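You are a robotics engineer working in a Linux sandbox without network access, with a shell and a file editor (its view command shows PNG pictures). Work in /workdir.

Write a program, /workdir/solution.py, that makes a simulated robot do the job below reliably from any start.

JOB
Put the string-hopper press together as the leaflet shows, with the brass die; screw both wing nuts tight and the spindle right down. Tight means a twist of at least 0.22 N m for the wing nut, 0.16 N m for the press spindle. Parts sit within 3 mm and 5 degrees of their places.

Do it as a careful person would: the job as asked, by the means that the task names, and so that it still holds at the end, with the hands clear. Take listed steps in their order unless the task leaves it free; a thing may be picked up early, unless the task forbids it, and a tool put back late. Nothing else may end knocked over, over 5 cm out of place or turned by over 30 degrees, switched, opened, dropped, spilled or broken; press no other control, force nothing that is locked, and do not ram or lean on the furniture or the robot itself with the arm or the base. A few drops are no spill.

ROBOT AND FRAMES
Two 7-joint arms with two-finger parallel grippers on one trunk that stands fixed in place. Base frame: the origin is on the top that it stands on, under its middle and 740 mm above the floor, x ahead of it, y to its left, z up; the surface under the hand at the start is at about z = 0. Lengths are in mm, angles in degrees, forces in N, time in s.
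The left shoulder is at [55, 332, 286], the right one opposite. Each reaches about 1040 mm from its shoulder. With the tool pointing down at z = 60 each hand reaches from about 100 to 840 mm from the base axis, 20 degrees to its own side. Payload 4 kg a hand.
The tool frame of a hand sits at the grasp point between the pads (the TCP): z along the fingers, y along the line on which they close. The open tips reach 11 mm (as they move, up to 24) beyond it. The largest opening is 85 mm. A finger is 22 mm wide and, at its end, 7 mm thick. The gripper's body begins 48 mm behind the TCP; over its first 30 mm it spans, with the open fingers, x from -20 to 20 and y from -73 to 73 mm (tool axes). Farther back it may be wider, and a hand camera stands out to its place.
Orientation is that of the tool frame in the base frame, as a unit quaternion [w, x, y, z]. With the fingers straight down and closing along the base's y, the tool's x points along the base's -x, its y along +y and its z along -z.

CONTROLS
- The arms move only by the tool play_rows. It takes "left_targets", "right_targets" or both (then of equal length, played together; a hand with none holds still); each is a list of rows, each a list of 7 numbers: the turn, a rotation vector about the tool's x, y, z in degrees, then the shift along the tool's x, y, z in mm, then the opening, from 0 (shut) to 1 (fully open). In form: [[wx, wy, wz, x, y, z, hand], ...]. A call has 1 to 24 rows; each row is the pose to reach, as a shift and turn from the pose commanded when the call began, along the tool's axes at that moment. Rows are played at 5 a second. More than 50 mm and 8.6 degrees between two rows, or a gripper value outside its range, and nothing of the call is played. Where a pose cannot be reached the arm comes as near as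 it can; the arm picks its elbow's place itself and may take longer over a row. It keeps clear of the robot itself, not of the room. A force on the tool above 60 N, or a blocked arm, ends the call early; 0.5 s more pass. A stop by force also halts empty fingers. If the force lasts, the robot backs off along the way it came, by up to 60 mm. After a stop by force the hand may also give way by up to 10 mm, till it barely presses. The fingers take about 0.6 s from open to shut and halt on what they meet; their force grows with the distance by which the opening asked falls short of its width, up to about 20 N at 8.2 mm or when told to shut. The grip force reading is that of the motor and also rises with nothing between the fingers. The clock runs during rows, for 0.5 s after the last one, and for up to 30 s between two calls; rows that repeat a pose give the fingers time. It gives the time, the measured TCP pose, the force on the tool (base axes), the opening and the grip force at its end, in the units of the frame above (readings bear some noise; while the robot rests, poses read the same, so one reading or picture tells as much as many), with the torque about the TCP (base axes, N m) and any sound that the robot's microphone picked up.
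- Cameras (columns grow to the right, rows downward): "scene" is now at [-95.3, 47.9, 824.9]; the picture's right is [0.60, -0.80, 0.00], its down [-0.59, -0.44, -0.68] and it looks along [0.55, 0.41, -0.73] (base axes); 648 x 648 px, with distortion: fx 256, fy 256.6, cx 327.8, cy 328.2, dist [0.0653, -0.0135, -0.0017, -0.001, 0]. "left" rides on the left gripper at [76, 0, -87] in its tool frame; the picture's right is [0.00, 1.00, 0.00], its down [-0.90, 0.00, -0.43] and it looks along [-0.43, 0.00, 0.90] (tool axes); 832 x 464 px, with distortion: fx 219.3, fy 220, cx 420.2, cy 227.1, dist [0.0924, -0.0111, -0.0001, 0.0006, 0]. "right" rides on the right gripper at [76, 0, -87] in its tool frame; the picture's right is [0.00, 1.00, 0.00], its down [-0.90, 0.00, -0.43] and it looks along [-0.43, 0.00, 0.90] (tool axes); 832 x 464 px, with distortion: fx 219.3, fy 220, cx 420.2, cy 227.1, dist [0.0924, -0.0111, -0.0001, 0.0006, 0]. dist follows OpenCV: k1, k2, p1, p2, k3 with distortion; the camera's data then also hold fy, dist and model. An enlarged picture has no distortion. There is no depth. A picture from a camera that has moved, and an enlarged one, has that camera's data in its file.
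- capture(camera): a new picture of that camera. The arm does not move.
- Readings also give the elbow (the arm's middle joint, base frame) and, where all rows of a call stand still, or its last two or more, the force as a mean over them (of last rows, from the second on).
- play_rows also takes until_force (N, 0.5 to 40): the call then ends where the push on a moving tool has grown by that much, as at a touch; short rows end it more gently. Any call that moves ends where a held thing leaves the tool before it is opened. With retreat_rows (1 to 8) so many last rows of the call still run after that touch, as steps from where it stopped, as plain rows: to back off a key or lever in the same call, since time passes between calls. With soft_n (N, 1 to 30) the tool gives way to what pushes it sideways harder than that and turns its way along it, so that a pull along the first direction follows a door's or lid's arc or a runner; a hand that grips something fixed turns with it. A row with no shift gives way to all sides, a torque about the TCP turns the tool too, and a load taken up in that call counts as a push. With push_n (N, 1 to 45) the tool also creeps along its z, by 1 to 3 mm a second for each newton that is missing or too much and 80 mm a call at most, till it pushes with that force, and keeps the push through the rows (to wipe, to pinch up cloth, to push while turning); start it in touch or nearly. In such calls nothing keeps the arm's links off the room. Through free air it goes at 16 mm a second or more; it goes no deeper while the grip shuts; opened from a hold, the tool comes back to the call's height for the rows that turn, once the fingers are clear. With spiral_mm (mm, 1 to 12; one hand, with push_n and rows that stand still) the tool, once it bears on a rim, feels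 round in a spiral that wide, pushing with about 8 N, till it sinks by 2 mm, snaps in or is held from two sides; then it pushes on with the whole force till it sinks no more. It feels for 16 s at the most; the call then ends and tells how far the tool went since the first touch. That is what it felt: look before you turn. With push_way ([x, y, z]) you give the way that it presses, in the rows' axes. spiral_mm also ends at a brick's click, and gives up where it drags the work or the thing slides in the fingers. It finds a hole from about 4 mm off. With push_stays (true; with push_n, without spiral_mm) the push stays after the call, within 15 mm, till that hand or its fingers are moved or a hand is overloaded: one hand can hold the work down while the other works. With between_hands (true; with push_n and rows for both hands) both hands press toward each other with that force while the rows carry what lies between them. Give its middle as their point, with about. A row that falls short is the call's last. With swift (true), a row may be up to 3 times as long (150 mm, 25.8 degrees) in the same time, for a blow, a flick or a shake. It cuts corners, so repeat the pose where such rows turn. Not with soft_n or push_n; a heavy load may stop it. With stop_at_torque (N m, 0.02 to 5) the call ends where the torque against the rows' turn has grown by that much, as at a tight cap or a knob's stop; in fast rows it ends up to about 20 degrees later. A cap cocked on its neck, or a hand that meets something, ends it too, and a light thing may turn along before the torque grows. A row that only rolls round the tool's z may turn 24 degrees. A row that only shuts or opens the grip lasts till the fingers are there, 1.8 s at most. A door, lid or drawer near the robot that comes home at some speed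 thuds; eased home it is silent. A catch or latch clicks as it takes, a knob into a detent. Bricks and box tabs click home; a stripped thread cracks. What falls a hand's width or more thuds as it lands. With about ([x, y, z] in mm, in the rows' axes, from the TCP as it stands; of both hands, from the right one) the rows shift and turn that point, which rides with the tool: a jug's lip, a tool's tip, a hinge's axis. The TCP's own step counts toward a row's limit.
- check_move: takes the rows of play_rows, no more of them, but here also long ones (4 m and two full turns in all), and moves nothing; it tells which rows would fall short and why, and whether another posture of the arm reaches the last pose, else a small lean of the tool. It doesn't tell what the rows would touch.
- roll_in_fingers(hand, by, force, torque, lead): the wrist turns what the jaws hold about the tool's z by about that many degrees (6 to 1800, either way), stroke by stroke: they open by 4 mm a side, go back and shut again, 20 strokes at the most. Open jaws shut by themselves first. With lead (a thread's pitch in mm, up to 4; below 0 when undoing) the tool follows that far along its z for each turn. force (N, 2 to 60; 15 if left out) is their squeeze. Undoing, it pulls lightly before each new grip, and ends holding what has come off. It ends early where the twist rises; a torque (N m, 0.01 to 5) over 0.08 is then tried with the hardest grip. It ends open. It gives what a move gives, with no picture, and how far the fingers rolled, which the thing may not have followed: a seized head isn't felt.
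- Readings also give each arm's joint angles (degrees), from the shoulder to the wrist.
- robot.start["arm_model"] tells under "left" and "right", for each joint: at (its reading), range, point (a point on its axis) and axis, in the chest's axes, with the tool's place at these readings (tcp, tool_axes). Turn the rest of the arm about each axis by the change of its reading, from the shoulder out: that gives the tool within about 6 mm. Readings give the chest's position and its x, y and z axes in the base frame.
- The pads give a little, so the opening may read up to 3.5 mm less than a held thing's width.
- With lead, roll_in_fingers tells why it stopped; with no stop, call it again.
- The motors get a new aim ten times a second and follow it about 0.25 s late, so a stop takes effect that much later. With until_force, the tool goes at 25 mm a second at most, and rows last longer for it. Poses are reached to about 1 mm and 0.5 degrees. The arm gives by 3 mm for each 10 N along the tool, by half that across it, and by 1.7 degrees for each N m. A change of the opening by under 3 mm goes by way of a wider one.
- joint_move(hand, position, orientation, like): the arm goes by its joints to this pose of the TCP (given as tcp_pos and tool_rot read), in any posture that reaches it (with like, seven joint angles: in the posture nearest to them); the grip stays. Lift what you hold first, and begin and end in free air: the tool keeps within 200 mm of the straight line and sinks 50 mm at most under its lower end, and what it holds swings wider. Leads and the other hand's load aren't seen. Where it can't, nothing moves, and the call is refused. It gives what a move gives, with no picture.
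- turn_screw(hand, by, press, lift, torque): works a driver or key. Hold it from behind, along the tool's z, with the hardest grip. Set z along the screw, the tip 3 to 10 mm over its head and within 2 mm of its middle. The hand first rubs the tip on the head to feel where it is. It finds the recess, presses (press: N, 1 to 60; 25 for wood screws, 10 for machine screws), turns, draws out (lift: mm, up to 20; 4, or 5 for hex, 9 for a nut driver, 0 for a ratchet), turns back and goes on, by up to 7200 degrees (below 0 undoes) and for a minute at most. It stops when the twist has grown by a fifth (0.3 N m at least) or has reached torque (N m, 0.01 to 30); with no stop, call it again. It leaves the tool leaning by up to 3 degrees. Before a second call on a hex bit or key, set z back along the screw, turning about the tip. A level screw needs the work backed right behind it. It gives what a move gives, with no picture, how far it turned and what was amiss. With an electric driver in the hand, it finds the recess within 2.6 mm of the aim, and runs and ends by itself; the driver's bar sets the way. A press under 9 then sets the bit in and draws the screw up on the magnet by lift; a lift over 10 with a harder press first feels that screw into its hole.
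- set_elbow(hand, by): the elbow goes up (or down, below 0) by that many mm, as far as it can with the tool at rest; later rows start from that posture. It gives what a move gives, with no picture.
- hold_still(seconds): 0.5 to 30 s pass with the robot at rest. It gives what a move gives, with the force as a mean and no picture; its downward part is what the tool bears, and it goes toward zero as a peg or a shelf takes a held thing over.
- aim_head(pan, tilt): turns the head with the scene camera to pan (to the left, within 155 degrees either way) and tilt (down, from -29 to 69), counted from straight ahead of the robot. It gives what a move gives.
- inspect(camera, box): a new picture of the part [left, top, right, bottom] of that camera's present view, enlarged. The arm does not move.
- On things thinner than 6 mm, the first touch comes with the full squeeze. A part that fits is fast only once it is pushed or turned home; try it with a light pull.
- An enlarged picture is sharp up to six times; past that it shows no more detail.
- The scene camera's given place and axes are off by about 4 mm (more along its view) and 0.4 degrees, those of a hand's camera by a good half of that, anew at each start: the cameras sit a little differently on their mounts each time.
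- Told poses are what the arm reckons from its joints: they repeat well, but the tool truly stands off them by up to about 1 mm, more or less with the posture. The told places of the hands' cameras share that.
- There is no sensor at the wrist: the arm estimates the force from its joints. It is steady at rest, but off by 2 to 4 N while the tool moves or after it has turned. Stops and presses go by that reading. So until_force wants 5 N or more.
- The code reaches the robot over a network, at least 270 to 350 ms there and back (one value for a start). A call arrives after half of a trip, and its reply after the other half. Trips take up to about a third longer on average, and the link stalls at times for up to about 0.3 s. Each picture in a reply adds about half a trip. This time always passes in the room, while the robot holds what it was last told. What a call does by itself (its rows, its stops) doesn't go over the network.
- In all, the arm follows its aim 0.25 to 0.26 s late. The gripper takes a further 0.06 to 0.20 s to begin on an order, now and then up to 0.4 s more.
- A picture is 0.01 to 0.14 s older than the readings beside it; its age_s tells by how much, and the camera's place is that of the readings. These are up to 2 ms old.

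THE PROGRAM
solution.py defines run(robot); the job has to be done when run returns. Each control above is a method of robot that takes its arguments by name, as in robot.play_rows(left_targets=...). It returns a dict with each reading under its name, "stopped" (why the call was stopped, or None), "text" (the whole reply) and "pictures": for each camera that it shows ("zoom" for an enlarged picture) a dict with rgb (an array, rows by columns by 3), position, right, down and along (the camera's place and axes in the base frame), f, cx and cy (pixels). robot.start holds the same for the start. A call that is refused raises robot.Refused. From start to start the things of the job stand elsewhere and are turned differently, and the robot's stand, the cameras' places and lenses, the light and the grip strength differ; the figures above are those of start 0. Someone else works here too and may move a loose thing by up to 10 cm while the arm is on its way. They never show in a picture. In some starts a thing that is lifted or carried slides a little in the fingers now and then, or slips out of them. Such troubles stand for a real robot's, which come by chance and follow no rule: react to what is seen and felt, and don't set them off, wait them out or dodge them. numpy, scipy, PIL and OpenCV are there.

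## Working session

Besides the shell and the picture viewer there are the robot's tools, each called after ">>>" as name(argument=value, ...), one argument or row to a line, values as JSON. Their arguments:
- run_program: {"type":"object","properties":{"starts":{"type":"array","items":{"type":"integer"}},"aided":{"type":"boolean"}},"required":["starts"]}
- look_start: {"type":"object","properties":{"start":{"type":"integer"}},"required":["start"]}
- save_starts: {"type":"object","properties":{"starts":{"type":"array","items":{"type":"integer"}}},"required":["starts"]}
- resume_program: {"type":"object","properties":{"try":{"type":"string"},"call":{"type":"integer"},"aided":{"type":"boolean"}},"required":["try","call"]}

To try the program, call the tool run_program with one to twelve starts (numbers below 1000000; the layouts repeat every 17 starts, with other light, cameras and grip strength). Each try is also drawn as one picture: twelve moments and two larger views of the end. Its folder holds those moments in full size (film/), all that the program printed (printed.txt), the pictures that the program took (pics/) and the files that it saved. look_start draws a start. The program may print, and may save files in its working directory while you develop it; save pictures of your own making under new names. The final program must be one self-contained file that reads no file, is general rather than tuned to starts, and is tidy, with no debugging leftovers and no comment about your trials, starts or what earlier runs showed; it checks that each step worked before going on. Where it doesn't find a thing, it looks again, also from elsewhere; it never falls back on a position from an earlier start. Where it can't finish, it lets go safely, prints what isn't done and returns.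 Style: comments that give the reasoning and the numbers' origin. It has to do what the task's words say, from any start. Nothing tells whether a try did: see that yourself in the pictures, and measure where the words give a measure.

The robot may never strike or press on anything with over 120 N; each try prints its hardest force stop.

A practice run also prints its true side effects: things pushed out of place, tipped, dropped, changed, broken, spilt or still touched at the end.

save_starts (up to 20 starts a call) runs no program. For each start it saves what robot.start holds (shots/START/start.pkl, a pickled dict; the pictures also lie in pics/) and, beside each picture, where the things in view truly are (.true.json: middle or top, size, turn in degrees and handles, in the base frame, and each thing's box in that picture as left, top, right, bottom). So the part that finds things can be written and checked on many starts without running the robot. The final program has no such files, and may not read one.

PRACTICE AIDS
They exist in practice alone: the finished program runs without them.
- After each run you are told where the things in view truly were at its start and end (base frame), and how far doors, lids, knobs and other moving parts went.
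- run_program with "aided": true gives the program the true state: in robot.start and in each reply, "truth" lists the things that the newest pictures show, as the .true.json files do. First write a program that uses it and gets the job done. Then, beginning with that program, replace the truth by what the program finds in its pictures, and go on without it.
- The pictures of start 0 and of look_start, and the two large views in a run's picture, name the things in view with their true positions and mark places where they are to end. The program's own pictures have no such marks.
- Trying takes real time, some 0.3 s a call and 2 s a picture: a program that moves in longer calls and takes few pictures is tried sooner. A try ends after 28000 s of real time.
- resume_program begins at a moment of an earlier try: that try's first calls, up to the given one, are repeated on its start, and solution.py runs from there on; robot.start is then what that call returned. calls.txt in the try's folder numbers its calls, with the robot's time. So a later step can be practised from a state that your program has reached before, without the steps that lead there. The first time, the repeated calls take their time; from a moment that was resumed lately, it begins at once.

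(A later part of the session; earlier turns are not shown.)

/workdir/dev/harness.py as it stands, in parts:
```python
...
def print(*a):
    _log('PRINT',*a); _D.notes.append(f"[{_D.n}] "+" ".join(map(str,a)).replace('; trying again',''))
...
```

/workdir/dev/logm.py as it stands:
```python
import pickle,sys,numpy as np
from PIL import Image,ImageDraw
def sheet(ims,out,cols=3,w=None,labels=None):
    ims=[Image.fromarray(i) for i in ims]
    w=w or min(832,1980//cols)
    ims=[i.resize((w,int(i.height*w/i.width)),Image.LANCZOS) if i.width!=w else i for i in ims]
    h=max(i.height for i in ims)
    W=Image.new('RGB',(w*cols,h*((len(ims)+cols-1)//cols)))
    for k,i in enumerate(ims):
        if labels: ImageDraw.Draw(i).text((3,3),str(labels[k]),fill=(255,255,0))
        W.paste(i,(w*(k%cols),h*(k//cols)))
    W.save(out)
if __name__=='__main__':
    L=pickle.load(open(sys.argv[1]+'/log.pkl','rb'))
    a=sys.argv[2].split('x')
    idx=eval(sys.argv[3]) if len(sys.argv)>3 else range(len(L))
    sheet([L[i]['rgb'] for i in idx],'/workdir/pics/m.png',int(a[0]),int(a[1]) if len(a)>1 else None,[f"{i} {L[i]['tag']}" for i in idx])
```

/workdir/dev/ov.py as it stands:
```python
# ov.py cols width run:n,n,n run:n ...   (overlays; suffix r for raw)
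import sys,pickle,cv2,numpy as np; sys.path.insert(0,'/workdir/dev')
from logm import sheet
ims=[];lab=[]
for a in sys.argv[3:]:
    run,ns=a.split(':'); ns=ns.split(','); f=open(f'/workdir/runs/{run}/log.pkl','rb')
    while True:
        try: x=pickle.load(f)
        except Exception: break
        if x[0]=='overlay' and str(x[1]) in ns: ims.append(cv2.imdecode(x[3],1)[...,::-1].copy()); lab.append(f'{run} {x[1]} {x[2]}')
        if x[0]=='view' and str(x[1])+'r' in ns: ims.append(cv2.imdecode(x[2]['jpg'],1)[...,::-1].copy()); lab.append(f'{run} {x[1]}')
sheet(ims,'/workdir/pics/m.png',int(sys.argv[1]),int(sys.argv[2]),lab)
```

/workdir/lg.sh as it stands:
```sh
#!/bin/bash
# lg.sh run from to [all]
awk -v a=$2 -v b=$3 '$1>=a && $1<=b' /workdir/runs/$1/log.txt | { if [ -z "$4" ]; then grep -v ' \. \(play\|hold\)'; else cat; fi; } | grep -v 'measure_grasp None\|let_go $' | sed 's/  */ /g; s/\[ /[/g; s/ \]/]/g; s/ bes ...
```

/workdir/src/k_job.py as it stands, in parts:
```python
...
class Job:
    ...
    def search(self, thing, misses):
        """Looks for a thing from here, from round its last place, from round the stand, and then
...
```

```bash
cd /workdir; ./lg.sh 032_start51 24 24; ./lg.sh 033_start51 203 215 | cut -c1-200; ./lg.sh 036_start200 195 680 | cut -c1-200 | grep -v "change_to\|checkpoint\|False\| put \| search \|recover"
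```

```text
 24 23.3 recognise -> bridge True [846. 242.3 12.5] h125.6 l89.9 m0.61 s1.00 p225 n14 | true [458. 406. 11.] y-146.0 t0 err [397.1 -157.5 1.8]
 203 288.8 recognise -> bridge True [449.2 453.6 13.3] h-138.8 l7.8 m0.76 s0.81 p376 n37 | true [450. 452. 11.] y-139.0 t0 err [0.2 0.4 -0.4]
 205 288.8 next_move -> left w26 c0.0 [446.9 456.4 39.8] h41.2 l172.2 => [365.8 555.2 194.6] h59.3 l180.0 True
 205 288.8 pick bridge w26 [446.9 456.4 39.8] h41.2 l172.2
 209 295.8 recognise -> bridge True [451.2 451.7 -0.7] h41.0 l3.9 m0.75 s0.95 p417 n20 | true [450. 452. 11.] y-139.0 t0 err [0.7 0.3 -0.7]
 209 295.8 PRINT bridge: it is not where it was; trying again
 209 295.8 recover 
 211 300.0 search bridge
 211 300.0 change_to left
 196 294.1 pick wing nut w19 [222.7 432.5 28.5] h-10.9 l165.0
 201 307.0 recognise -> wing nut True [221.4 433.8 -0.3] h168.9 l0.3 m0.76 s1.00 p114 n20 | true [222. 433. 12.] y169.0 t0 err [-0.3 0.8 0.3]
 204 311.7 recognise -> wing nut True [221.5 433.4 -0.4] h168.9 l0.9 m0.77 s1.00 p114 n20 | true [222. 433. 12.] y169.0 t0 err [-0.3 0.5 -0.1]
 211 323.4 PRINT wing nut: stopped in row 8 (left hand): the held thing left the tool; the commanded pose is now the measured one; trying again
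 218 329.0 recognise -> wing nut True [231.9 477. 8.7] h-159.0 l89.9 m0.65 s1.00 p90 n30 | true [228. 488. 9.] y21.0 t90 err [-0.5 0.5 -0.3]
 222 329.0 pick wing nut w39.62246139473717 [224.2 498.5 25.] h112.1 l150.0
 228 345.4 recognise -> wing nut True [232.5 476.1 8.7] h-158.7 l89.9 m0.69 s1.00 p101 n20 | true [228. 488. 9.] y21.0 t90 err [0.3 -0.9 -0.8]
 231 350.2 recognise -> wing nut True [232.7 475.7 8.6] h-158.8 l90.0 m0.71 s1.00 p103 n20 | true [228. 488. 9.] y21.0 t90 err [0.3 -1. -0.6]
 235 359.8 PRINT wing nut: the fingers did not close on it; trying again
 246 370.3 recognise -> wing nut True [214.5 455.7 8.8] h100.3 l90.5 m0.68 s1.00 p107 n30 | true [227. 458. 9.] y-80.0 t90 err [-0.4 -0.2 -0.3]
 250 370.3 refused left hand would fall short: row 22, 23, 24 (row 22: the arm would meet the robot's body; short by 9.0 mm and 6.0 degrees; another posture of the arm reaches the last pose)
 252 370.3 refused left hand would fall short: row 23, 24 (row 23: the arm would meet the robot's body; short by 11.0 mm and 7.0 degrees; no clear posture reaches the last pose from here; it does with
 257 370.3 pick wing nut w25.856629551495462 [225.3 462.2 26.2] h105.0 l150.0
 262 422.9 recognise -> wing nut True [215.5 455. 8.1] h100.2 l89.4 m0.73 s1.00 p113 n20 | true [227. 458. 9.] y-80.0 t90 err [0.7 -1.1 -1.1]
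 265 427.8 recognise -> wing nut True [215.6 454.9 7.9] h100.4 l89.2 m0.72 s1.00 p105 n20 | true [227. 458. 9.] y-80.0 t90 err [0.7 -0.8 -1.]
 278 449.3 . set_ [254.5 224.2 48.6] F [0.9 -2.2 -1.3] T [0.48 0.28 -0.41] w 18.4 q [16 41 -14 119 8 52 -11]
 279 452.2 PRINT wing nut: stopped in row 10 (left hand): the force on the tool changed by as much as was asked; the commanded pose now lies on the row's line, as far along as the tool got; trying aga
 284 457.6 recognise -> wing nut True [256.9 226.2 8.1] h-56.3 l89.8 m0.66 s1.00 p89 n31 | true [248. 219. 9.] y124.0 t90 err [-1.3 0.3 -0.8]
 288 457.6 pick wing nut w39.62246139473717 [231.2 209.5 19.9] h37.5 l120.2
 289 457.6 refused left hand would fall short: row 21, 22, 23, 24 (row 21: the arm would meet the robot's body; short by 4.0 mm and 10.0 degrees; no clear posture reaches the last pose from here; it d
 290 457.6 refused left hand would fall short: row 22, 23, 24 (row 22: the arm would meet the robot's body; short by 12.0 mm and 14.0 degrees; no clear posture reaches the last pose from here; it does
 291 457.6 refused left hand would fall short: row 22, 23, 24 (row 22: the arm would meet the robot's body; short by 9.0 mm and 6.0 degrees; no clear posture reaches the last pose from here; it does w
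 292 457.6 refused left hand would fall short: row 22, 23, 24 (row 22: the arm would meet the robot's body; short by 13.0 mm and 14.0 degrees; no clear posture reaches the last pose from here; it does
 293 457.6 refused left hand would fall short: row 12, 13, 14, 15, 16, 17, 18, 19, 20, 21, 22, 23, 24 (row 12: the arm would meet the robot's body; short by 4.0 mm and 2.0 degrees; no clear posture re
 294 457.6 refused left hand would fall short: row 20, 21, 22, 23, 24 (row 20: the arm would meet the robot's body; short by 4.0 mm and 6.0 degrees; no clear posture reaches the last pose from here; i
 295 457.6 refused left hand would fall short: row 22, 23, 24 (row 22: the arm would meet the robot's body; short by 14.0 mm and 24.0 degrees; no clear posture reaches the last pose from here; it does
 296 457.6 refused left hand would fall short: row 22, 23, 24 (row 22: the arm would meet the robot's body; short by 8.0 mm and 21.0 degrees; no clear posture reaches the last pose from here; it does 
 297 457.6 refused left hand would fall short: row 22, 23, 24 (row 22: the arm would meet the robot's body; short by 7.0 mm and 7.0 degrees; no clear posture reaches the last pose from here; it does w
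 298 457.6 refused left hand would fall short: row 23, 24 (row 23: the arm would meet the robot's body; short by 23.0 mm and 25.0 degrees; no clear posture reaches the last pose from here; it does wit
 299 457.6 refused left hand would fall short: row 22, 23, 24 (row 22: the arm would meet the robot's body; short by 7.0 mm and 6.0 degrees; no clear posture reaches the last pose from here; it does w
 300 457.6 refused left hand would fall short: row 13, 14, 15, 16, 21, 22, 23, 24 (row 13: the arm would meet the robot's body; short by 7.0 mm and 4.0 degrees; no clear posture reaches the last pose 
 301 457.6 refused left hand would fall short: row 21, 22, 23, 24 (row 21: the arm would meet the robot's body; short by 9.0 mm and 20.0 degrees; no clear posture reaches the last pose from here; it d
 302 457.6 refused left hand would fall short: row 22, 23, 24 (row 22: the arm would meet the robot's body; short by 10.0 mm and 15.0 degrees; no clear posture reaches the last pose from here; it does
 303 457.6 refused left hand would fall short: row 23, 24 (row 23: the arm would meet the robot's body; short by 9.0 mm and 26.0 degrees; no clear posture reaches the last pose from here; it does with
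 304 457.6 refused left hand would fall short: row 23, 24 (row 23: the arm would meet the robot's body; short by 11.0 mm and 19.0 degrees; no clear posture reaches the last pose from here; it does wit
 305 457.6 refused left hand would fall short: row 23, 24 (row 23: the arm would meet the robot's body; short by 8.0 mm and 5.0 degrees; no clear posture reaches the last pose from here; it does with 
 306 457.6 refused left hand would fall short: row 23, 24 (row 23: the arm would meet the robot's body; short by 9.0 mm and 11.0 degrees; no clear posture reaches the last pose from here; it does with
 307 457.6 refused left hand would fall short: row 22, 23, 24 (row 22: the arm would meet the robot's body; short by 5.0 mm and 21.0 degrees; no clear posture reaches the last pose from here; it does 
 308 457.6 refused left hand would fall short: row 22, 23, 24 (row 22: the arm would meet the robot's body; short by 9.0 mm and 24.0 degrees; no clear posture reaches the last pose from here; it does 
 309 457.6 refused left hand would fall short: row 22, 23, 24 (row 22: the arm would meet the robot's body; short by 3.0 mm and 4.0 degrees; no clear posture reaches the last pose from here; it does w
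 309 457.6 PRINT wing nut: the arm finds no way there; trying again
 315 479.4 recognise -> wing nut True [257.6 226.4 8.6] h-55.9 l90.7 m0.61 s1.00 p88 n31 | true [248. 219. 9.] y124.0 t90 err [-0.6 0.6 -0.4]
 326 502.3 pads [0.5 -0.1 -0.5] [-0.1 0.1 0.1] 0.79
 326 502.3 pads [0.5 -0.1 -0.5] [-0.1 0.1 0.1] 0.79
 326 502.3 pads [0.5 -0.1 -0.5] [-0.1 0.1 0.1] 0.79
 326 502.3 pads [0.5 -0.1 -0.5] [-0.2 0.1 0.1] 0.79
 326 502.3 pads [0.5 -0.1 -0.5] [-0.1 0.1 0.1] 0.79
 326 502.3 pads [0.5 -0.1 -0.5] [-0.1 0.1 0.1] 0.79
 326 502.3 pads [0.5 -0.1 -0.5] [-0.2 0.1 0.1] 0.79
 328 502.3 pick wing nut w39.62246139473717 [234.6 211.8 23.1] h-143.5 l134.3
 334 518.0 PRINT wing nut: the arm fell short of its pose; trying again
 344 532.3 recognise -> wing nut True [257.6 226.3 8.1] h-55.8 l90.9 m0.59 s1.00 p83 n31 | true [248. 219. 9.] y124.0 t90 err [-0.6 0.5 -1.1]
 346 532.3 pick wing nut w39.62246139473717 [234.6 211.7 22.5] h36.5 l134.1
 347 532.3 refused right hand would fall short: row 20 (row 20: the arm would meet the robot's body; short by 17.0 mm and 0.0 degrees; no clear posture reaches the last pose from here; it does with th
 348 532.3 refused right hand would fall short: row 24 (row 24: the arm would meet the robot's body; short by 8.0 mm and 1.0 degrees; no clear posture reaches the last pose from here; it does with the
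 349 532.3 refused right hand would fall short: row 24 (row 24: the arm would meet the robot's body; short by 17.0 mm and 0.0 degrees; no clear posture reaches the last pose from here; it does with th
 350 532.3 refused right hand would fall short: row 10, 11, 12, 13, 14, 15, 16, 17, 18, 19, 20, 21, 22 (row 10: the arm would meet the other arm; short by 29.0 mm and 7.0 degrees; no clear posture rea
 351 532.3 refused right hand would fall short: row 19 (row 19: the arm would meet the robot's body; short by 17.0 mm and 0.0 degrees; no clear posture reaches the last pose from here; it does with th
 352 532.3 refused right hand would fall short: row 22 (row 22: the arm would meet the robot's body; short by 19.0 mm and 0.0 degrees; no clear posture reaches the last pose from here; it does with th
 353 532.3 refused right hand would fall short: row 24 (row 24: the arm would meet the robot's body; short by 6.0 mm and 0.0 degrees; no clear posture reaches the last pose from here; it does with the
 354 532.3 refused right hand would fall short: row 20 (row 20: the arm would meet the robot's body; short by 18.0 mm and 0.0 degrees; no clear posture reaches the last pose from here; it does with th
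 355 532.3 refused right hand would fall short: row 24 (row 24: the arm would meet the robot's body; short by 12.0 mm and 0.0 degrees; no clear posture reaches the last pose from here; it does with th
 356 532.3 refused right hand would fall short: row 24 (row 24: the arm would meet the robot's body; short by 18.0 mm and 0.0 degrees; no clear posture reaches the last pose from here; it does with th
 357 532.3 refused right hand would fall short: row 9, 10, 11, 12, 13, 14, 15, 16, 17, 18, 19, 20, 23 (row 9: the arm would meet the other arm; short by 9.0 mm and 2.0 degrees; no clear posture reache
 358 532.3 refused right hand would fall short: row 19 (row 19: the arm would meet the robot's body; short by 18.0 mm and 0.0 degrees; no clear posture reaches the last pose from here; it does with th
 359 532.3 refused right hand would fall short: row 22 (row 22: the arm would meet the robot's body; short by 18.0 mm and 0.0 degrees; no clear posture reaches the last pose from here; it does with th
 360 532.3 refused right hand would fall short: row 24 (row 24: the arm would meet the robot's body; short by 12.0 mm and 0.0 degrees; no clear posture reaches the last pose from here; it does with th
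 361 532.3 refused right hand would fall short: row 20 (row 20: the arm would meet the robot's body; short by 17.0 mm and 0.0 degrees; no clear posture reaches the last pose from here; it does with th
 362 532.3 refused right hand would fall short: row 24 (row 24: the arm would meet the robot's body; short by 9.0 mm and 0.0 degrees; no clear posture reaches the last pose from here; it does with the
 363 532.3 refused right hand would fall short: row 24 (row 24: the arm would meet the robot's body; short by 17.0 mm and 0.0 degrees; no clear posture reaches the last pose from here; it does with th
 364 532.3 refused right hand would fall short: row 10, 11, 12, 13, 14, 15, 16, 17, 18, 19, 20, 21, 22, 23 (row 10: the arm would meet the other arm; short by 25.0 mm and 6.0 degrees; no clear posture
 365 532.3 refused right hand would fall short: row 19 (row 19: the arm would meet the robot's body; short by 17.0 mm and 0.0 degrees; no clear posture reaches the last pose from here; it does with th
 366 532.3 refused right hand would fall short: row 22 (row 22: the arm would meet the robot's body; short by 17.0 mm and 0.0 degrees; no clear posture reaches the last pose from here; it does with th
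 367 532.3 refused right hand would fall short: row 24 (row 24: the arm would meet the robot's body; short by 17.0 mm and 0.0 degrees; no clear posture reaches the last pose from here; it does with th
 367 532.3 PRINT wing nut: the arm finds no way there; trying again
 372 549.9 recognise -> wing nut True [257.9 226. 7.2] h-56.9 l90.4 m0.64 s1.00 p92 n31 | true [248. 219. 9.] y124.0 t90 err [-0.6 0. -3.6]
 374 549.9 refused right hand would fall short: row 7 (row 7: the arm would meet the other arm; short by 21.0 mm and 5.0 degrees; another posture of the arm reaches the last pose)
 376 549.9 refused right hand would fall short: row 8, 9, 10 (row 8: the arm would meet the other arm; short by 18.0 mm and 6.0 degrees; another posture of the arm reaches the last pose)
 382 549.9 refused right hand would fall short: row 9, 10, 11, 12, 13 (row 9: the arm would meet the other arm; short by 8.0 mm and 3.0 degrees; another posture of the arm reaches the last pose)
 385 549.9 pick wing nut w15.452416452660582 [252.4 205.4 22.8] h75.0 l180.0
 390 585.3 recognise -> wing nut True [258. 225.5 7.3] h-56.8 l90.3 m0.62 s1.00 p81 n20 | true [248. 219. 9.] y124.0 t90 err [-0.3 -0. -1.2]
 393 589.8 recognise -> wing nut True [257.9 225.2 7.4] h-56.6 l90.2 m0.65 s1.00 p87 n20 | true [248. 219. 9.] y124.0 t90 err [-0.3 -0.4 -1.1]
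 406 610.9 recognise -> wing nut True [95.7 197.3 11.4] h-27.0 l90.2 m0.65 s1.00 p89 n31 | true [90. 187. 12.] y153.0 t90 err [0.1 -0.9 -1.4]
 407 610.9 refused right hand would fall short: row 4, 5, 6, 7, 8, 9, 10, 11, 12 (row 4: the arm would meet the other arm; short by 7.0 mm and 2.0 degrees; another posture of the arm reaches the last 
 419 637.3 refused left hand would fall short: row 23, 24 (row 23: the arm would meet the robot's body; short by 10.0 mm and 5.0 degrees; no clear posture reaches the last pose from here; it does with
 422 637.3 pick wing nut w39.62246139473717 [84.8 177.2 27.5] h-116.0 l149.7
 423 637.3 refused left hand would fall short: row 24 (row 24: the arm would meet the robot's body; short by 13.0 mm and 4.0 degrees; no clear posture reaches the last pose from here; it does with the
 424 637.3 refused left hand would fall short: row 23, 24 (row 23: the arm would meet the robot's body; short by 9.0 mm and 2.0 degrees; no clear posture reaches the last pose from here; it does with 
 425 637.3 refused left hand would fall short: row 24 (row 24: the arm would meet the robot's body; short by 11.0 mm and 3.0 degrees; no clear posture reaches the last pose from here; it does with the
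 426 637.3 refused left hand would fall short: row 24 (row 24: the arm would meet the robot's body; short by 11.0 mm and 3.0 degrees; no clear posture reaches the last pose from here; it does with the
 427 637.3 refused left hand would fall short: row 24 (row 24: the arm would meet the robot's body; short by 8.0 mm and 5.0 degrees; no clear posture reaches the last pose from here; it does with the 
 428 637.3 refused left hand would fall short: row 23, 24 (row 23: the arm would meet the robot's body; short by 7.0 mm and 4.0 degrees; no clear posture reaches the last pose from here; it does with 
 429 637.3 refused left hand would fall short: row 23, 24 (row 23: the arm would meet the robot's body; short by 12.0 mm and 3.0 degrees; no clear posture reaches the last pose from here; it does with
 430 637.3 refused left hand would fall short: row 24 (row 24: the arm would meet the robot's body; short by 22.0 mm and 2.0 degrees; no clear posture reaches the last pose from here; it does with the
 431 637.3 refused left hand would fall short: row 24 (row 24: the arm would meet the robot's body; short by 41.0 mm and 3.0 degrees; no clear posture reaches the last pose from here; it does with the
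 432 637.3 refused left hand would fall short: row 24 (row 24: the arm would meet the robot's body; short by 26.0 mm and 2.0 degrees; no clear posture reaches the last pose from here; it does with the
 433 637.3 refused left hand would fall short: row 24 (row 24: the arm would meet the robot's body; short by 20.0 mm and 2.0 degrees; no clear posture reaches the last pose from here; it does with the
 434 637.3 refused left hand would fall short: row 24 (row 24: the arm would meet the robot's body; short by 26.0 mm and 3.0 degrees; no clear posture reaches the last pose from here; it does with the
 435 637.3 refused left hand would fall short: row 24 (row 24: the arm would meet the robot's body; short by 41.0 mm and 5.0 degrees; no clear posture reaches the last pose from here; it does with the
 436 637.3 refused left hand would fall short: row 24 (row 24: the arm would meet the robot's body; short by 51.0 mm and 4.0 degrees; no clear posture reaches the last pose from here; it does with the
 437 637.3 refused left hand would fall short: row 24 (row 24: the arm would meet the robot's body; short by 23.0 mm and 1.0 degrees; no clear posture reaches the last pose from here; it does with the
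 438 637.3 refused left hand would fall short: row 24 (row 24: the arm would meet the robot's body; short by 33.0 mm and 1.0 degrees; no clear posture reaches the last pose from here; it does with the
 439 637.3 refused left hand would fall short: row 24 (row 24: the arm would meet the robot's body; short by 23.0 mm and 1.0 degrees; no clear posture reaches the last pose from here; it does with the
 440 637.3 refused left hand would fall short: row 24 (row 24: the arm would meet the robot's body; short by 35.0 mm and 1.0 degrees; no clear posture reaches the last pose from here; it does with the
 441 637.3 refused left hand would fall short: row 24 (row 24: the arm would meet the robot's body; short by 42.0 mm and 2.0 degrees; no clear posture reaches the last pose from here; it does with the
 442 637.3 refused left hand would fall short: row 24 (row 24: the arm would meet the robot's body; short by 46.0 mm and 2.0 degrees; no clear posture reaches the last pose from here; it does with the
 443 637.3 refused left hand would fall short: row 24 (row 24: the arm would meet the robot's body; short by 33.0 mm and 1.0 degrees; no clear posture reaches the last pose from here; it does with the
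 443 637.3 PRINT wing nut: the arm finds no way there; trying again
 445 650.5 recognise -> wing nut True [94.1 197.2 11.9] h-26.8 l90.2 m0.58 s1.00 p76 n31 | true [90. 187. 12.] y153.0 t90 err [-1.9 -1.3 -0.8]
 447 650.5 refused left hand would fall short: row 22, 23 (row 22: the arm would meet the robot's body; short by 10.0 mm and 4.0 degrees; no clear posture reaches the last pose from here; it does with
 448 650.5 refused left hand would fall short: row 23, 24 (row 23: the arm would meet the robot's body; short by 11.0 mm and 5.0 degrees; no clear posture reaches the last pose from here; it does with
 451 650.5 pick wing nut w41.15849892386823 [90.8 176. 30.8] h-127.4 l145.4
 457 669.4 . set_ [95. 119.1 112.9] F [-0.4 0.6 0.3] T [-0.17 0. 0.05] w 85.3 q [72 34 -16 116 9 66 28]
 459 670.7 recognise -> wing nut True [95.9 198.3 11.4] h-26.6 l89.6 m0.73 s1.00 p111 n20 | true [90. 187. 12.] y153.0 t90 err [0.6 1.5 -1.4]
 462 675.2 recognise -> wing nut True [95.7 198.6 11.2] h-26.8 l89.6 m0.72 s1.00 p107 n20 | true [90. 187. 12.] y153.0 t90 err [0.2 0.6 -0.7]
 469 686.5 PRINT wing nut: stopped in row 3 (left hand): the held thing left the tool; the commanded pose is now the measured one; trying again
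 476 691.7 recognise -> wing nut True [93. 208.1 10.9] h5.8 l89.7 m0.72 s1.00 p99 n18 | true [94. 194. 12.] y-174.0 t90 err [0.3 1.8 -1.1]
 480 691.7 pick wing nut w39.62246139473717 [94.9 181.1 25.8] h-80.6 l135.2
 485 704.2 recognise -> wing nut True [92.5 208.2 11.4] h6.0 l89.9 m0.75 s1.00 p110 n20 | true [94. 194. 12.] y-174.0 t90 err [-0.2 2.5 -0.8]
 488 708.7 recognise -> wing nut True [92.5 207.7 11.7] h6.3 l90.0 m0.76 s1.00 p111 n20 | true [94. 194. 12.] y-174.0 t90 err [-0.1 1.3 -0.3]
 492 718.1 PRINT wing nut: the fingers did not close on it; trying again
 517 757.6 recognise -> wing nut True [97.4 224.3 11.7] h-78.0 l90.2 m0.68 s1.00 p101 n31 | true [85. 221. 12.] y102.0 t90 err [0.3 0.8 -0.4]
 519 757.6 refused left hand would fall short: row 14, 15 (row 14: the arm would meet the robot's body; short by 3.0 mm and 2.0 degrees; no clear posture reaches the last pose from here; it does with 
 520 757.6 refused left hand would fall short: row 18, 19 (row 18: the arm would meet the robot's body; short by 5.0 mm and 5.0 degrees; no clear posture reaches the last pose from here; it does with 
 533 786.9 refused right hand would fall short: row 10, 11, 12, 13, 14, 15, 16, 17, 18, 19, 20, 21, 22 (row 10: the arm would meet the other arm; short by 10.0 mm and 5.0 degrees; no clear posture rea
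 534 786.9 refused right hand would fall short: row 9, 10, 11, 12, 13, 14, 15, 16 (row 9: the arm would meet the other arm; short by 9.0 mm and 3.0 degrees; no clear posture reaches the last pose from
 535 786.9 refused right hand would fall short: row 7, 8, 9, 10, 11, 12, 13, 14 (row 7: the arm would meet the other arm; short by 7.0 mm and 2.0 degrees; another posture of the arm reaches the last p
 536 786.9 refused right hand would fall short: row 12, 13, 14, 15, 16, 17, 18, 19, 20, 21 (row 12: the arm would meet the other arm; short by 5.0 mm and 2.0 degrees; another posture of the arm reache
 545 810.4 refused left hand would fall short: row 24 (row 24: the arm would meet the robot's body; short by 119.0 mm and 7.0 degrees; no clear posture reaches the last pose from here; it does with th
 554 810.4 refused left hand would fall short: row 23 (row 23: the arm would meet the robot's body; short by 18.0 mm and 0.0 degrees; no clear posture reaches the last pose from here; it does with the
 559 810.4 pick wing nut w23.40782436510231 [87.6 204.6 29.3] h-90.0 l150.0
 566 895.2 recognise -> wing nut True [97.4 224.7 11.5] h-78.3 l90.1 m0.69 s1.00 p98 n20 | true [85. 221. 12.] y102.0 t90 err [0.3 1.2 -0.6]
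 569 899.6 recognise -> wing nut True [97.3 224.4 11.5] h-78.5 l90.1 m0.73 s1.00 p103 n20 | true [85. 221. 12.] y102.0 t90 err [0.3 1.1 -0.7]
 587 930.9 . set_ [370.4 677.2 182.3] F [-0.7 1.1 -0.4] T [-0.24 -0.58 0.18] w 16.5 q [-37 22 34 118 -60 44 -74]
 593 941.8 recognise -> wing nut True [362.5 724.5 8.1] h-124.2 l89.5 m0.73 s0.89 p96 n19 | true [352. 731. 9.] y56.0 t90 err [0.3 0.4 -0.8]
 597 941.8 pick wing nut w39.62246139473717 [340.6 740.1 23.2] h148.5 l135.5
 602 952.8 recognise -> wing nut True [362.4 723.8 8.4] h-124.5 l89.6 m0.73 s1.00 p105 n20 | true [352. 731. 9.] y56.0 t90 err [0.1 -0.1 -0.4]
 605 957.2 recognise -> wing nut True [362.4 724. 8.6] h-124.6 l89.6 m0.78 s1.00 p115 n20 | true [352. 731. 9.] y56.0 t90 err [-0.4 0.3 -0.1]
 609 966.4 PRINT wing nut: the fingers did not close on it; trying again
 613 970.4 recognise -> wing nut True [369.2 702.3 8.4] h175.0 l89.7 m0.73 s1.00 p100 n19 | true [370. 715. 9.] y-4.0 t90 err [0.2 -0.4 -0.6]
 617 970.4 pick wing nut w39.62246139473717 [372.1 725. 24.7] h86.9 l150.2
 622 981.0 recognise -> wing nut True [368.5 702.3 8.1] h175.7 l89.5 m0.70 s1.00 p101 n20 | true [370. 715. 9.] y-4.0 t90 err [-0.6 -0.4 -0.8]
 625 985.5 recognise -> wing nut True [368.5 702.5 8.1] h175.7 l89.6 m0.67 s1.00 p94 n20 | true [370. 715. 9.] y-4.0 t90 err [-0.6 0.2 -0.6]
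 629 995.1 PRINT wing nut: the fingers did not close on it; trying again
 637 1005.5 recognise -> wing nut True [381.2 694.1 8.4] h128.1 l90.3 m0.61 s1.00 p82 n31 | true [392. 702. 9.] y-52.0 t90 err [-0.8 -0.1 -2.4]
 643 1005.5 pick wing nut w39.62246139473717 [396. 706.2 22.1] h38.2 l178.4
 648 1017.3 recognise -> wing nut True [381.3 694.4 8.3] h127.2 l90.5 m0.69 s1.00 p105 n20 | true [392. 702. 9.] y-52.0 t90 err [-1. -0.2 -1.]
 651 1021.5 recognise -> wing nut True [381.4 694.1 8.3] h127.4 l90.5 m0.72 s1.00 p110 n20 | true [392. 702. 9.] y-52.0 t90 err [-0.8 -0.4 -0.8]
 655 1030.4 PRINT wing nut: the fingers did not close on it; trying again
 663 1040.4 recognise -> wing nut True [372.5 689.1 -0.2] h37.7 l0.1 m0.78 s1.00 p112 n19 | true [374. 689. 12.] y38.0 t0 err [-1.4 0.1 0.1]
 665 1040.4 next_move -> left w19 c0.0 [372.6 689.1 26.4] h37.7 l179.9 => [428.2 589.9 217.7] h127.4 l180.0 True
 665 1040.4 pick wing nut w19 [372.6 689.1 26.4] h37.7 l179.9
 670 1050.1 recognise -> wing nut True [373. 688.7 -0.5] h38.7 l0.4 m0.78 s1.00 p112 n20 | true [374. 689. 12.] y38.0 t0 err [-0.9 -0.3 -0.1]
 673 1054.5 recognise -> wing nut True [373. 688.7 -0.8] h38.1 l1.0 m0.77 s1.00 p112 n20 | true [374. 689. 12.] y38.0 t0 err [-1.1 -0.1 -0.7]
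 676 1060.2 next_move -> left w19 c0.0 [372.7 689.6 25.9] h38.2 l179.2 => [427.8 589.6 217.8] h127.5 l179.7 True
 676 1060.2 insert wing nut
```

```bash
cd /workdir; cat > dev/c2.py <<'E'
# outcome of each kind of pick
import re,glob,sys,collections
C=collections.defaultdict(list)
for d in sorted(glob.glob('/workdir/runs/'+sys.argv[1]+'/log.txt')):
    cur=None; run=d.split('/')[3].replace('_start','_')
    for l in open(d):
        m=re.search(r'^ *(\d+).* pick (.*?) w([\d.]+) .* l([\d.]+)',l)
        if m: cur=(m[2],round(float(m[3]),1)); tag=f'{run}:{m[1]}/{180-float(m[4]):.0f}'; continue
        if cur:
            m=re.search(r'PRINT [\w ]+: (.*?);',l)
            if m: C[cur].append((re.sub(r'stopped in row.*?\): ','',m[1])[:28],tag)); cur=None
            elif ' search ' in l or 'screw_down' in l: C[cur].append(('ok',tag)); cur=None
for k,v in sorted(C.items()):
    print(k,dict(collections.Counter(x[0] for x in v)))
    if len(sys.argv)>2 and k[0]==sys.argv[2] and k[1]>30: print('    ',' '.join(f'{t}={o[4:9] or o}' for o,t in v))
E
python3 dev/c2.py '0[23]*' 'wing nut'
```

```text
('barrel', 51.0) {'ok': 49, 'it is not where it was': 9, 'TESTDROP': 10, 'the held thing left the tool': 1}
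('brass die', 56.6) {'it is not where it was': 1}
('brass die', 57.4) {'the held thing left the tool': 1}
('brass die', 58.0) {'ok': 46, 'it is not where it was': 5, 'the held thing left the tool': 5, 'the fingers did not close on': 1, 'TESTDROP': 6}
('bridge', 16.0) {'it is not where it was': 1, 'the held thing left the tool': 1}
('bridge', 25.0) {'the held thing left the tool': 2, 'ok': 2, 'it is not where it was': 16, 'the fingers did not close on': 4}
('bridge', 26.0) {'ok': 39, 'the held thing left the tool': 4, 'TESTDROP': 12, 'it is not where it was': 4, 'the arm fell short of its po': 1, 'it met something on its way ': 1}
('piston', 24.0) {'ok': 76, 'the held thing left the tool': 12, 'it met something on its way ': 2, 'it is not where it was': 4, 'TESTDROP': 6}
('piston', 44.0) {'the arm finds no way there': 2, 'ok': 3}
('spindle', 13.4) {'it met something on its way ': 2, 'ok': 36, 'it is not where it was': 12, 'the arm fell short of its po': 1, 'it has shifted in the finger': 1, 'TESTDROP': 4, 'the held thing left the tool': 1}
('spindle', 18.0) {'it is not where it was': 11, 'ok': 7, 'the arm was blocked': 1, 'TESTDROP': 1}
('wing nut', 15.5) {'ok': 1}
('wing nut', 19.0) {'ok': 145, 'it met something on its way ': 1, 'it is not where it was': 17, 'the held thing left the tool': 10, 'TESTDROP': 10, 'the arm fell short of its po': 1, 'the fingers did not close on': 1, 'it has shifted in the finger': 1}
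('wing nut', 23.4) {'ok': 1}
('wing nut', 23.6) {'ok': 1}
('wing nut', 25.9) {'the force on the tool change': 1}
('wing nut', 39.6) {'the fingers did not close on': 8, 'the held thing left the tool': 1, 'the force on the tool change': 2, 'the arm finds no way there': 3, 'the arm fell short of its po': 1}
     031_47:158/30=finge 032_72:671/45=held  033_59:510/44=finge 033_61:245/30=force 036_200:222/30=finge 036_200:288/60=arm f 036_200:328/46=arm f 036_200:346/46=arm f 036_200:422/30=arm f 036_200:480/45=finge 036_200:597/44=finge 036_200:617/30=finge 036_200:643/2=finge 036_201:180/30=force 036_214:192/30=finge
('wing nut', 41.2) {'ok': 2, 'the held thing left the tool': 2}
     031_62:153/31=ok 036_200:451/35=held  036_211:230/60=ok 036_211:264/29=held 
('wing nut', 41.5) {'ok': 3, 'it is not where it was': 1}
     033_59:455/10=ok 036_18:265/15=s not 036_200:765/30=ok 036_205:296/15=ok
```

```bash
cd /workdir; ./lg.sh 036_start200 604 609 1 | cut -c1-200; ./lg.sh 036_start200 625 629 1 | cut -c1-200; ./lg.sh 036_start200 650 655 1 | cut -c1-200;  ./lg.sh 036_start201 186 201 1 | cut -c1-200; ./lg.sh 033_start61 252 266 1 | cut -c1-200; python3 dev/ov.py 3 620 036_start200:605,625,651
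```

```text
 604 957.2 . hold [315.8 758.8 55.7] F [-0.8 -0.9 -0.5] T [0. 0.09 0.46] w 53.7 q [-70 59 21 81 -55 82 -32]
 605 957.2 recognise -> wing nut True [362.4 724. 8.6] h-124.6 l89.6 m0.78 s1.00 p115 n20 | true [352. 731. 9.] y56.0 t90 err [-0.4 0.3 -0.1]
 606 961.6 . play [339.9 740. 23.6] F [0.1 -0.1 1.7] T [0.01 -0.07 -0.14] w 53.7 q [-68 61 20 84 -57 78 -31]
 607 963.3 . play [339.8 739.3 24.9] F [1.1 0.5 -0.2] T [-0.06 -0.05 -0.23] w 0.0 q [-68 61 20 84 -57 78 -31] stopped in row 1 (left hand): the held thing left the tool; the commanded pose is now the 
 608 964.8 . play [339.9 739.6 25.4] F [0.7 -0.1 0.3] T [0.07 0.15 -0.03] w 54.0 q [-68 61 20 84 -57 78 -31]
 609 966.4 . play [314.1 759.6 58.4] F [2. 0.4 -0.1] T [-0.08 -0.15 -0.34] w 54.0 q [-70 59 22 81 -54 83 -33]
 609 966.4 PRINT wing nut: the fingers did not close on it; trying again
 609 966.4 recover 
 625 985.5 recognise -> wing nut True [368.5 702.5 8.1] h175.7 l89.6 m0.67 s1.00 p94 n20 | true [370. 715. 9.] y-4.0 t90 err [-0.6 0.2 -0.6]
 626 989.9 . play [370.9 725. 24.7] F [1.1 0.2 1.1] T [0.25 0.17 -0.15] w 54.0 q [-50 65 19 60 -26 88 -15]
 627 991.6 . play [370.4 726.6 27.] F [-1.1 1.7 6.] T [0.1 -0.16 -0.17] w 18.1 q [-51 65 19 59 -26 88 -15]
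 628 993.5 . play [370.3 726.5 27.] F [-0.3 0.5 0.8] T [0.16 -0.13 -0.1] w 54.0 q [-51 65 19 59 -26 89 -16]
 629 995.1 . play [374.1 748.7 65.3] F [0.7 -0.2 -0.1] T [0.06 0.05 -0.09] w 54.0 q [-52 65 19 51 -25 96 -17]
 629 995.1 PRINT wing nut: the fingers did not close on it; trying again
 629 995.1 recover 
 650 1021.5 . hold [395.9 708. 67.] F [1.2 0.9 0.4] T [0.09 -0.06 -0.09] w 54.0 q [-43 43 11 92 -13 48 23]
 651 1021.5 recognise -> wing nut True [381.4 694.1 8.3] h127.4 l90.5 m0.72 s1.00 p110 n20 | true [392. 702. 9.] y-52.0 t90 err [-0.8 -0.4 -0.8]
 652 1025.7 . play [396.1 706.4 22.4] F [-1.6 0. 0.5] T [0.06 -0.1 0.07] w 54.0 q [-44 47 10 93 -14 42 24]
 653 1027.5 . play [396.6 707.6 24.4] F [-0.8 1.3 2.9] T [-0.12 0.09 0.21] w 4.1 q [-44 47 10 93 -14 42 24]
 654 1029.0 . play [396.3 706.4 22.] F [-0.4 1.1 -0.3] T [-0.21 0.4 -0.05] w 54.0 q [-44 47 10 94 -14 41 24]
 655 1030.4 . play [395.7 708. 67.5] F [-0.4 -0.3 -0.5] T [-0.01 0.1 0.1] w 54.0 q [-43 42 11 92 -13 47 23]
 655 1030.4 PRINT wing nut: the fingers did not close on it; trying again
 655 1030.4 recover 
 186 272.4 . play [228. 460.6 69.3] F [0. 0.5 -0.1] T [0.02 0.16 0.25] w 54.0 q [-68 33 -5 131 -24 42 -18]
 187 273.7 . hold [228.2 460.9 69.5] F [-0.6 0.4 -0.3] T [-0.01 0.1 0.26] w 54.0 q [-68 33 -5 131 -24 42 -18]
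 188 273.7 recognise -> wing nut True [236.2 427.1 -0.4] h170.5 l0.2 m0.73 s1.00 p112 n20 | true [236. 427. 12.] y171.0 t0 err [0.1 0.3 0.]
 189 278.3 . play [233.7 439.3 30.3] F [0.1 -1.4 1.3] T [0.11 0.02 -0.19] w 54.0 q [-68 40 -8 135 -28 31 -14]
 190 279.5 . play [233.8 438.8 30.6] F [0.6 -1.1 1.4] T [0.13 0.08 -0.22] w 39.9 q [-68 40 -8 135 -28 31 -14]
 190 279.5 put wing nut checkpoint 190
 190 279.5 put wing nut
 193 279.5 next_move -> left w39.62246139473717 c4 [233.8 438.8 30.6] h102.0 l150.1 => [464.1 484.9 31.] h-83.4 l150.1 False
 195 285.5 . play [231.9 436.6 184.1] F [0.4 -1. 0.5] T [0.05 0.15 -0.1] w 39.9 q [-62 14 -6 126 -16 65 -21]
 196 287.9 . play [242.6 459.9 189.9] F [0.4 -3.2 0.4] T [0.39 -0.04 -0.17] w 39.9 q [-54 18 -19 116 2 70 4]
 197 290.1 . play [302.9 495.1 225.] F [0.8 -2.4 -0.6] T [0.19 -0.13 -0.17] w 39.9 q [-45 19 -31 107 20 77 27]
 198 292.4 . play [348.1 501.8 69.2] F [1.6 -3. 0.5] T [0.35 -0.02 -0.26] w 39.9 q [-34 39 -27 115 42 54 19]
 199 294.6 . play [463.2 485.3 51.1] F [2. -2.6 -0.1] T [0.34 0.19 0.28] w 39.9 q [-19 46 -28 111 65 57 30]
 200 296.2 . set_ [463.3 485.2 51.2] F [2.6 -1.7 0.3] T [0.11 0.31 0.] w 39.9 q [-8 43 -12 111 56 48 36]
 201 299.3 . play [464.3 485.5 30.3] F [-0.1 0.7 -0.7] T [-0.12 -0.01 0.16] w 18.5 q [-8 45 -10 111 58 45 34] stopped in row 11 (left hand): the force on the tool changed by as much as was asked; the 
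 201 299.3 PRINT wing nut: stopped in row 11 (left hand): the force on the tool changed by as much as was asked; the commanded pose now lies on the row's line, as far along as the tool got; trying aga
 201 299.3 recover 
 252 370.4 . hold [197.5 402.6 69.6] F [1. 0.9 -2.2] T [-0.06 0.27 -0.18] w 53.6 q [-35 33 -10 132 7 45 -6]
 253 370.4 recognise -> wing nut True [166. 387.8 -0.6] h136.3 l0.3 m0.66 s1.00 p95 n20 | true [166. 388. 12.] y136.0 t0 err [-0.1 -0.2 -0.3]
 254 374.9 . play [176.8 392.7 30.6] F [0.9 0.2 0.3] T [-0.08 0. -0.07] w 53.6 q [-33 40 -8 137 10 34 -9]
 255 376.8 . play [176.5 392.6 30.5] F [0.5 -0.2 0.] T [-0.05 0.02 -0.08] w 40.0 q [-33 40 -8 137 10 34 -9]
 255 376.8 put wing nut checkpoint 255
 255 376.8 put wing nut
 258 376.8 next_move -> left w39.62246139473717 c4 [176.5 392.6 30.5] h24.1 l150.0 => [461.8 610.9 31.1] h83.0 l149.8 False
 260 382.3 . play [219.1 413.5 181.1] F [0.5 1. -0.9] T [-0.19 -0.02 0.03] w 40.0 q [-36 18 -10 121 2 70 -4]
 261 384.6 . play [319.9 474.6 236.] F [1.1 -0.4 -1.2] T [-0.13 -0.02 -0.17] w 40.0 q [-39 24 -6 97 -4 87 -18]
 262 386.8 . play [405.2 543.9 155.8] F [1.1 0.2 2.1] T [0.1 -0.15 -0.02] w 40.0 q [-41 41 -1 83 -11 82 -25]
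 263 389.1 . play [462.5 611. 52.3] F [-1. 0.6 3.] T [0.03 -0.18 0.15] w 40.0 q [-46 58 0 69 -17 78 -30]
 264 392.3 . play [461.8 611. 29.9] F [1.4 -0.9 -2.4] T [-0.2 0.24 0.05] w 18.9 q [-46 60 0 70 -18 76 -29] stopped in row 11 (left hand): the force on the tool changed by as much as was asked; the com
 264 392.3 PRINT wing nut: stopped in row 11 (left hand): the force on the tool changed by as much as was asked; the commanded pose now lies on the row's line, as far along as the tool got; trying aga
 264 392.3 recover 
 265 393.8 . hold [461.9 611.2 30.2] F [2. -1.2 -1.9] T [-0.06 0.27 -0.03] w 18.9 q [-46 60 0 70 -18 76 -29]
 266 395.2 . play [461.9 611.1 30.2] F [1.9 -0.5 -2.4] T [-0.09 0.24 -0.05] w 32.9 q [-46 60 0 70 -18 76 -29]
```

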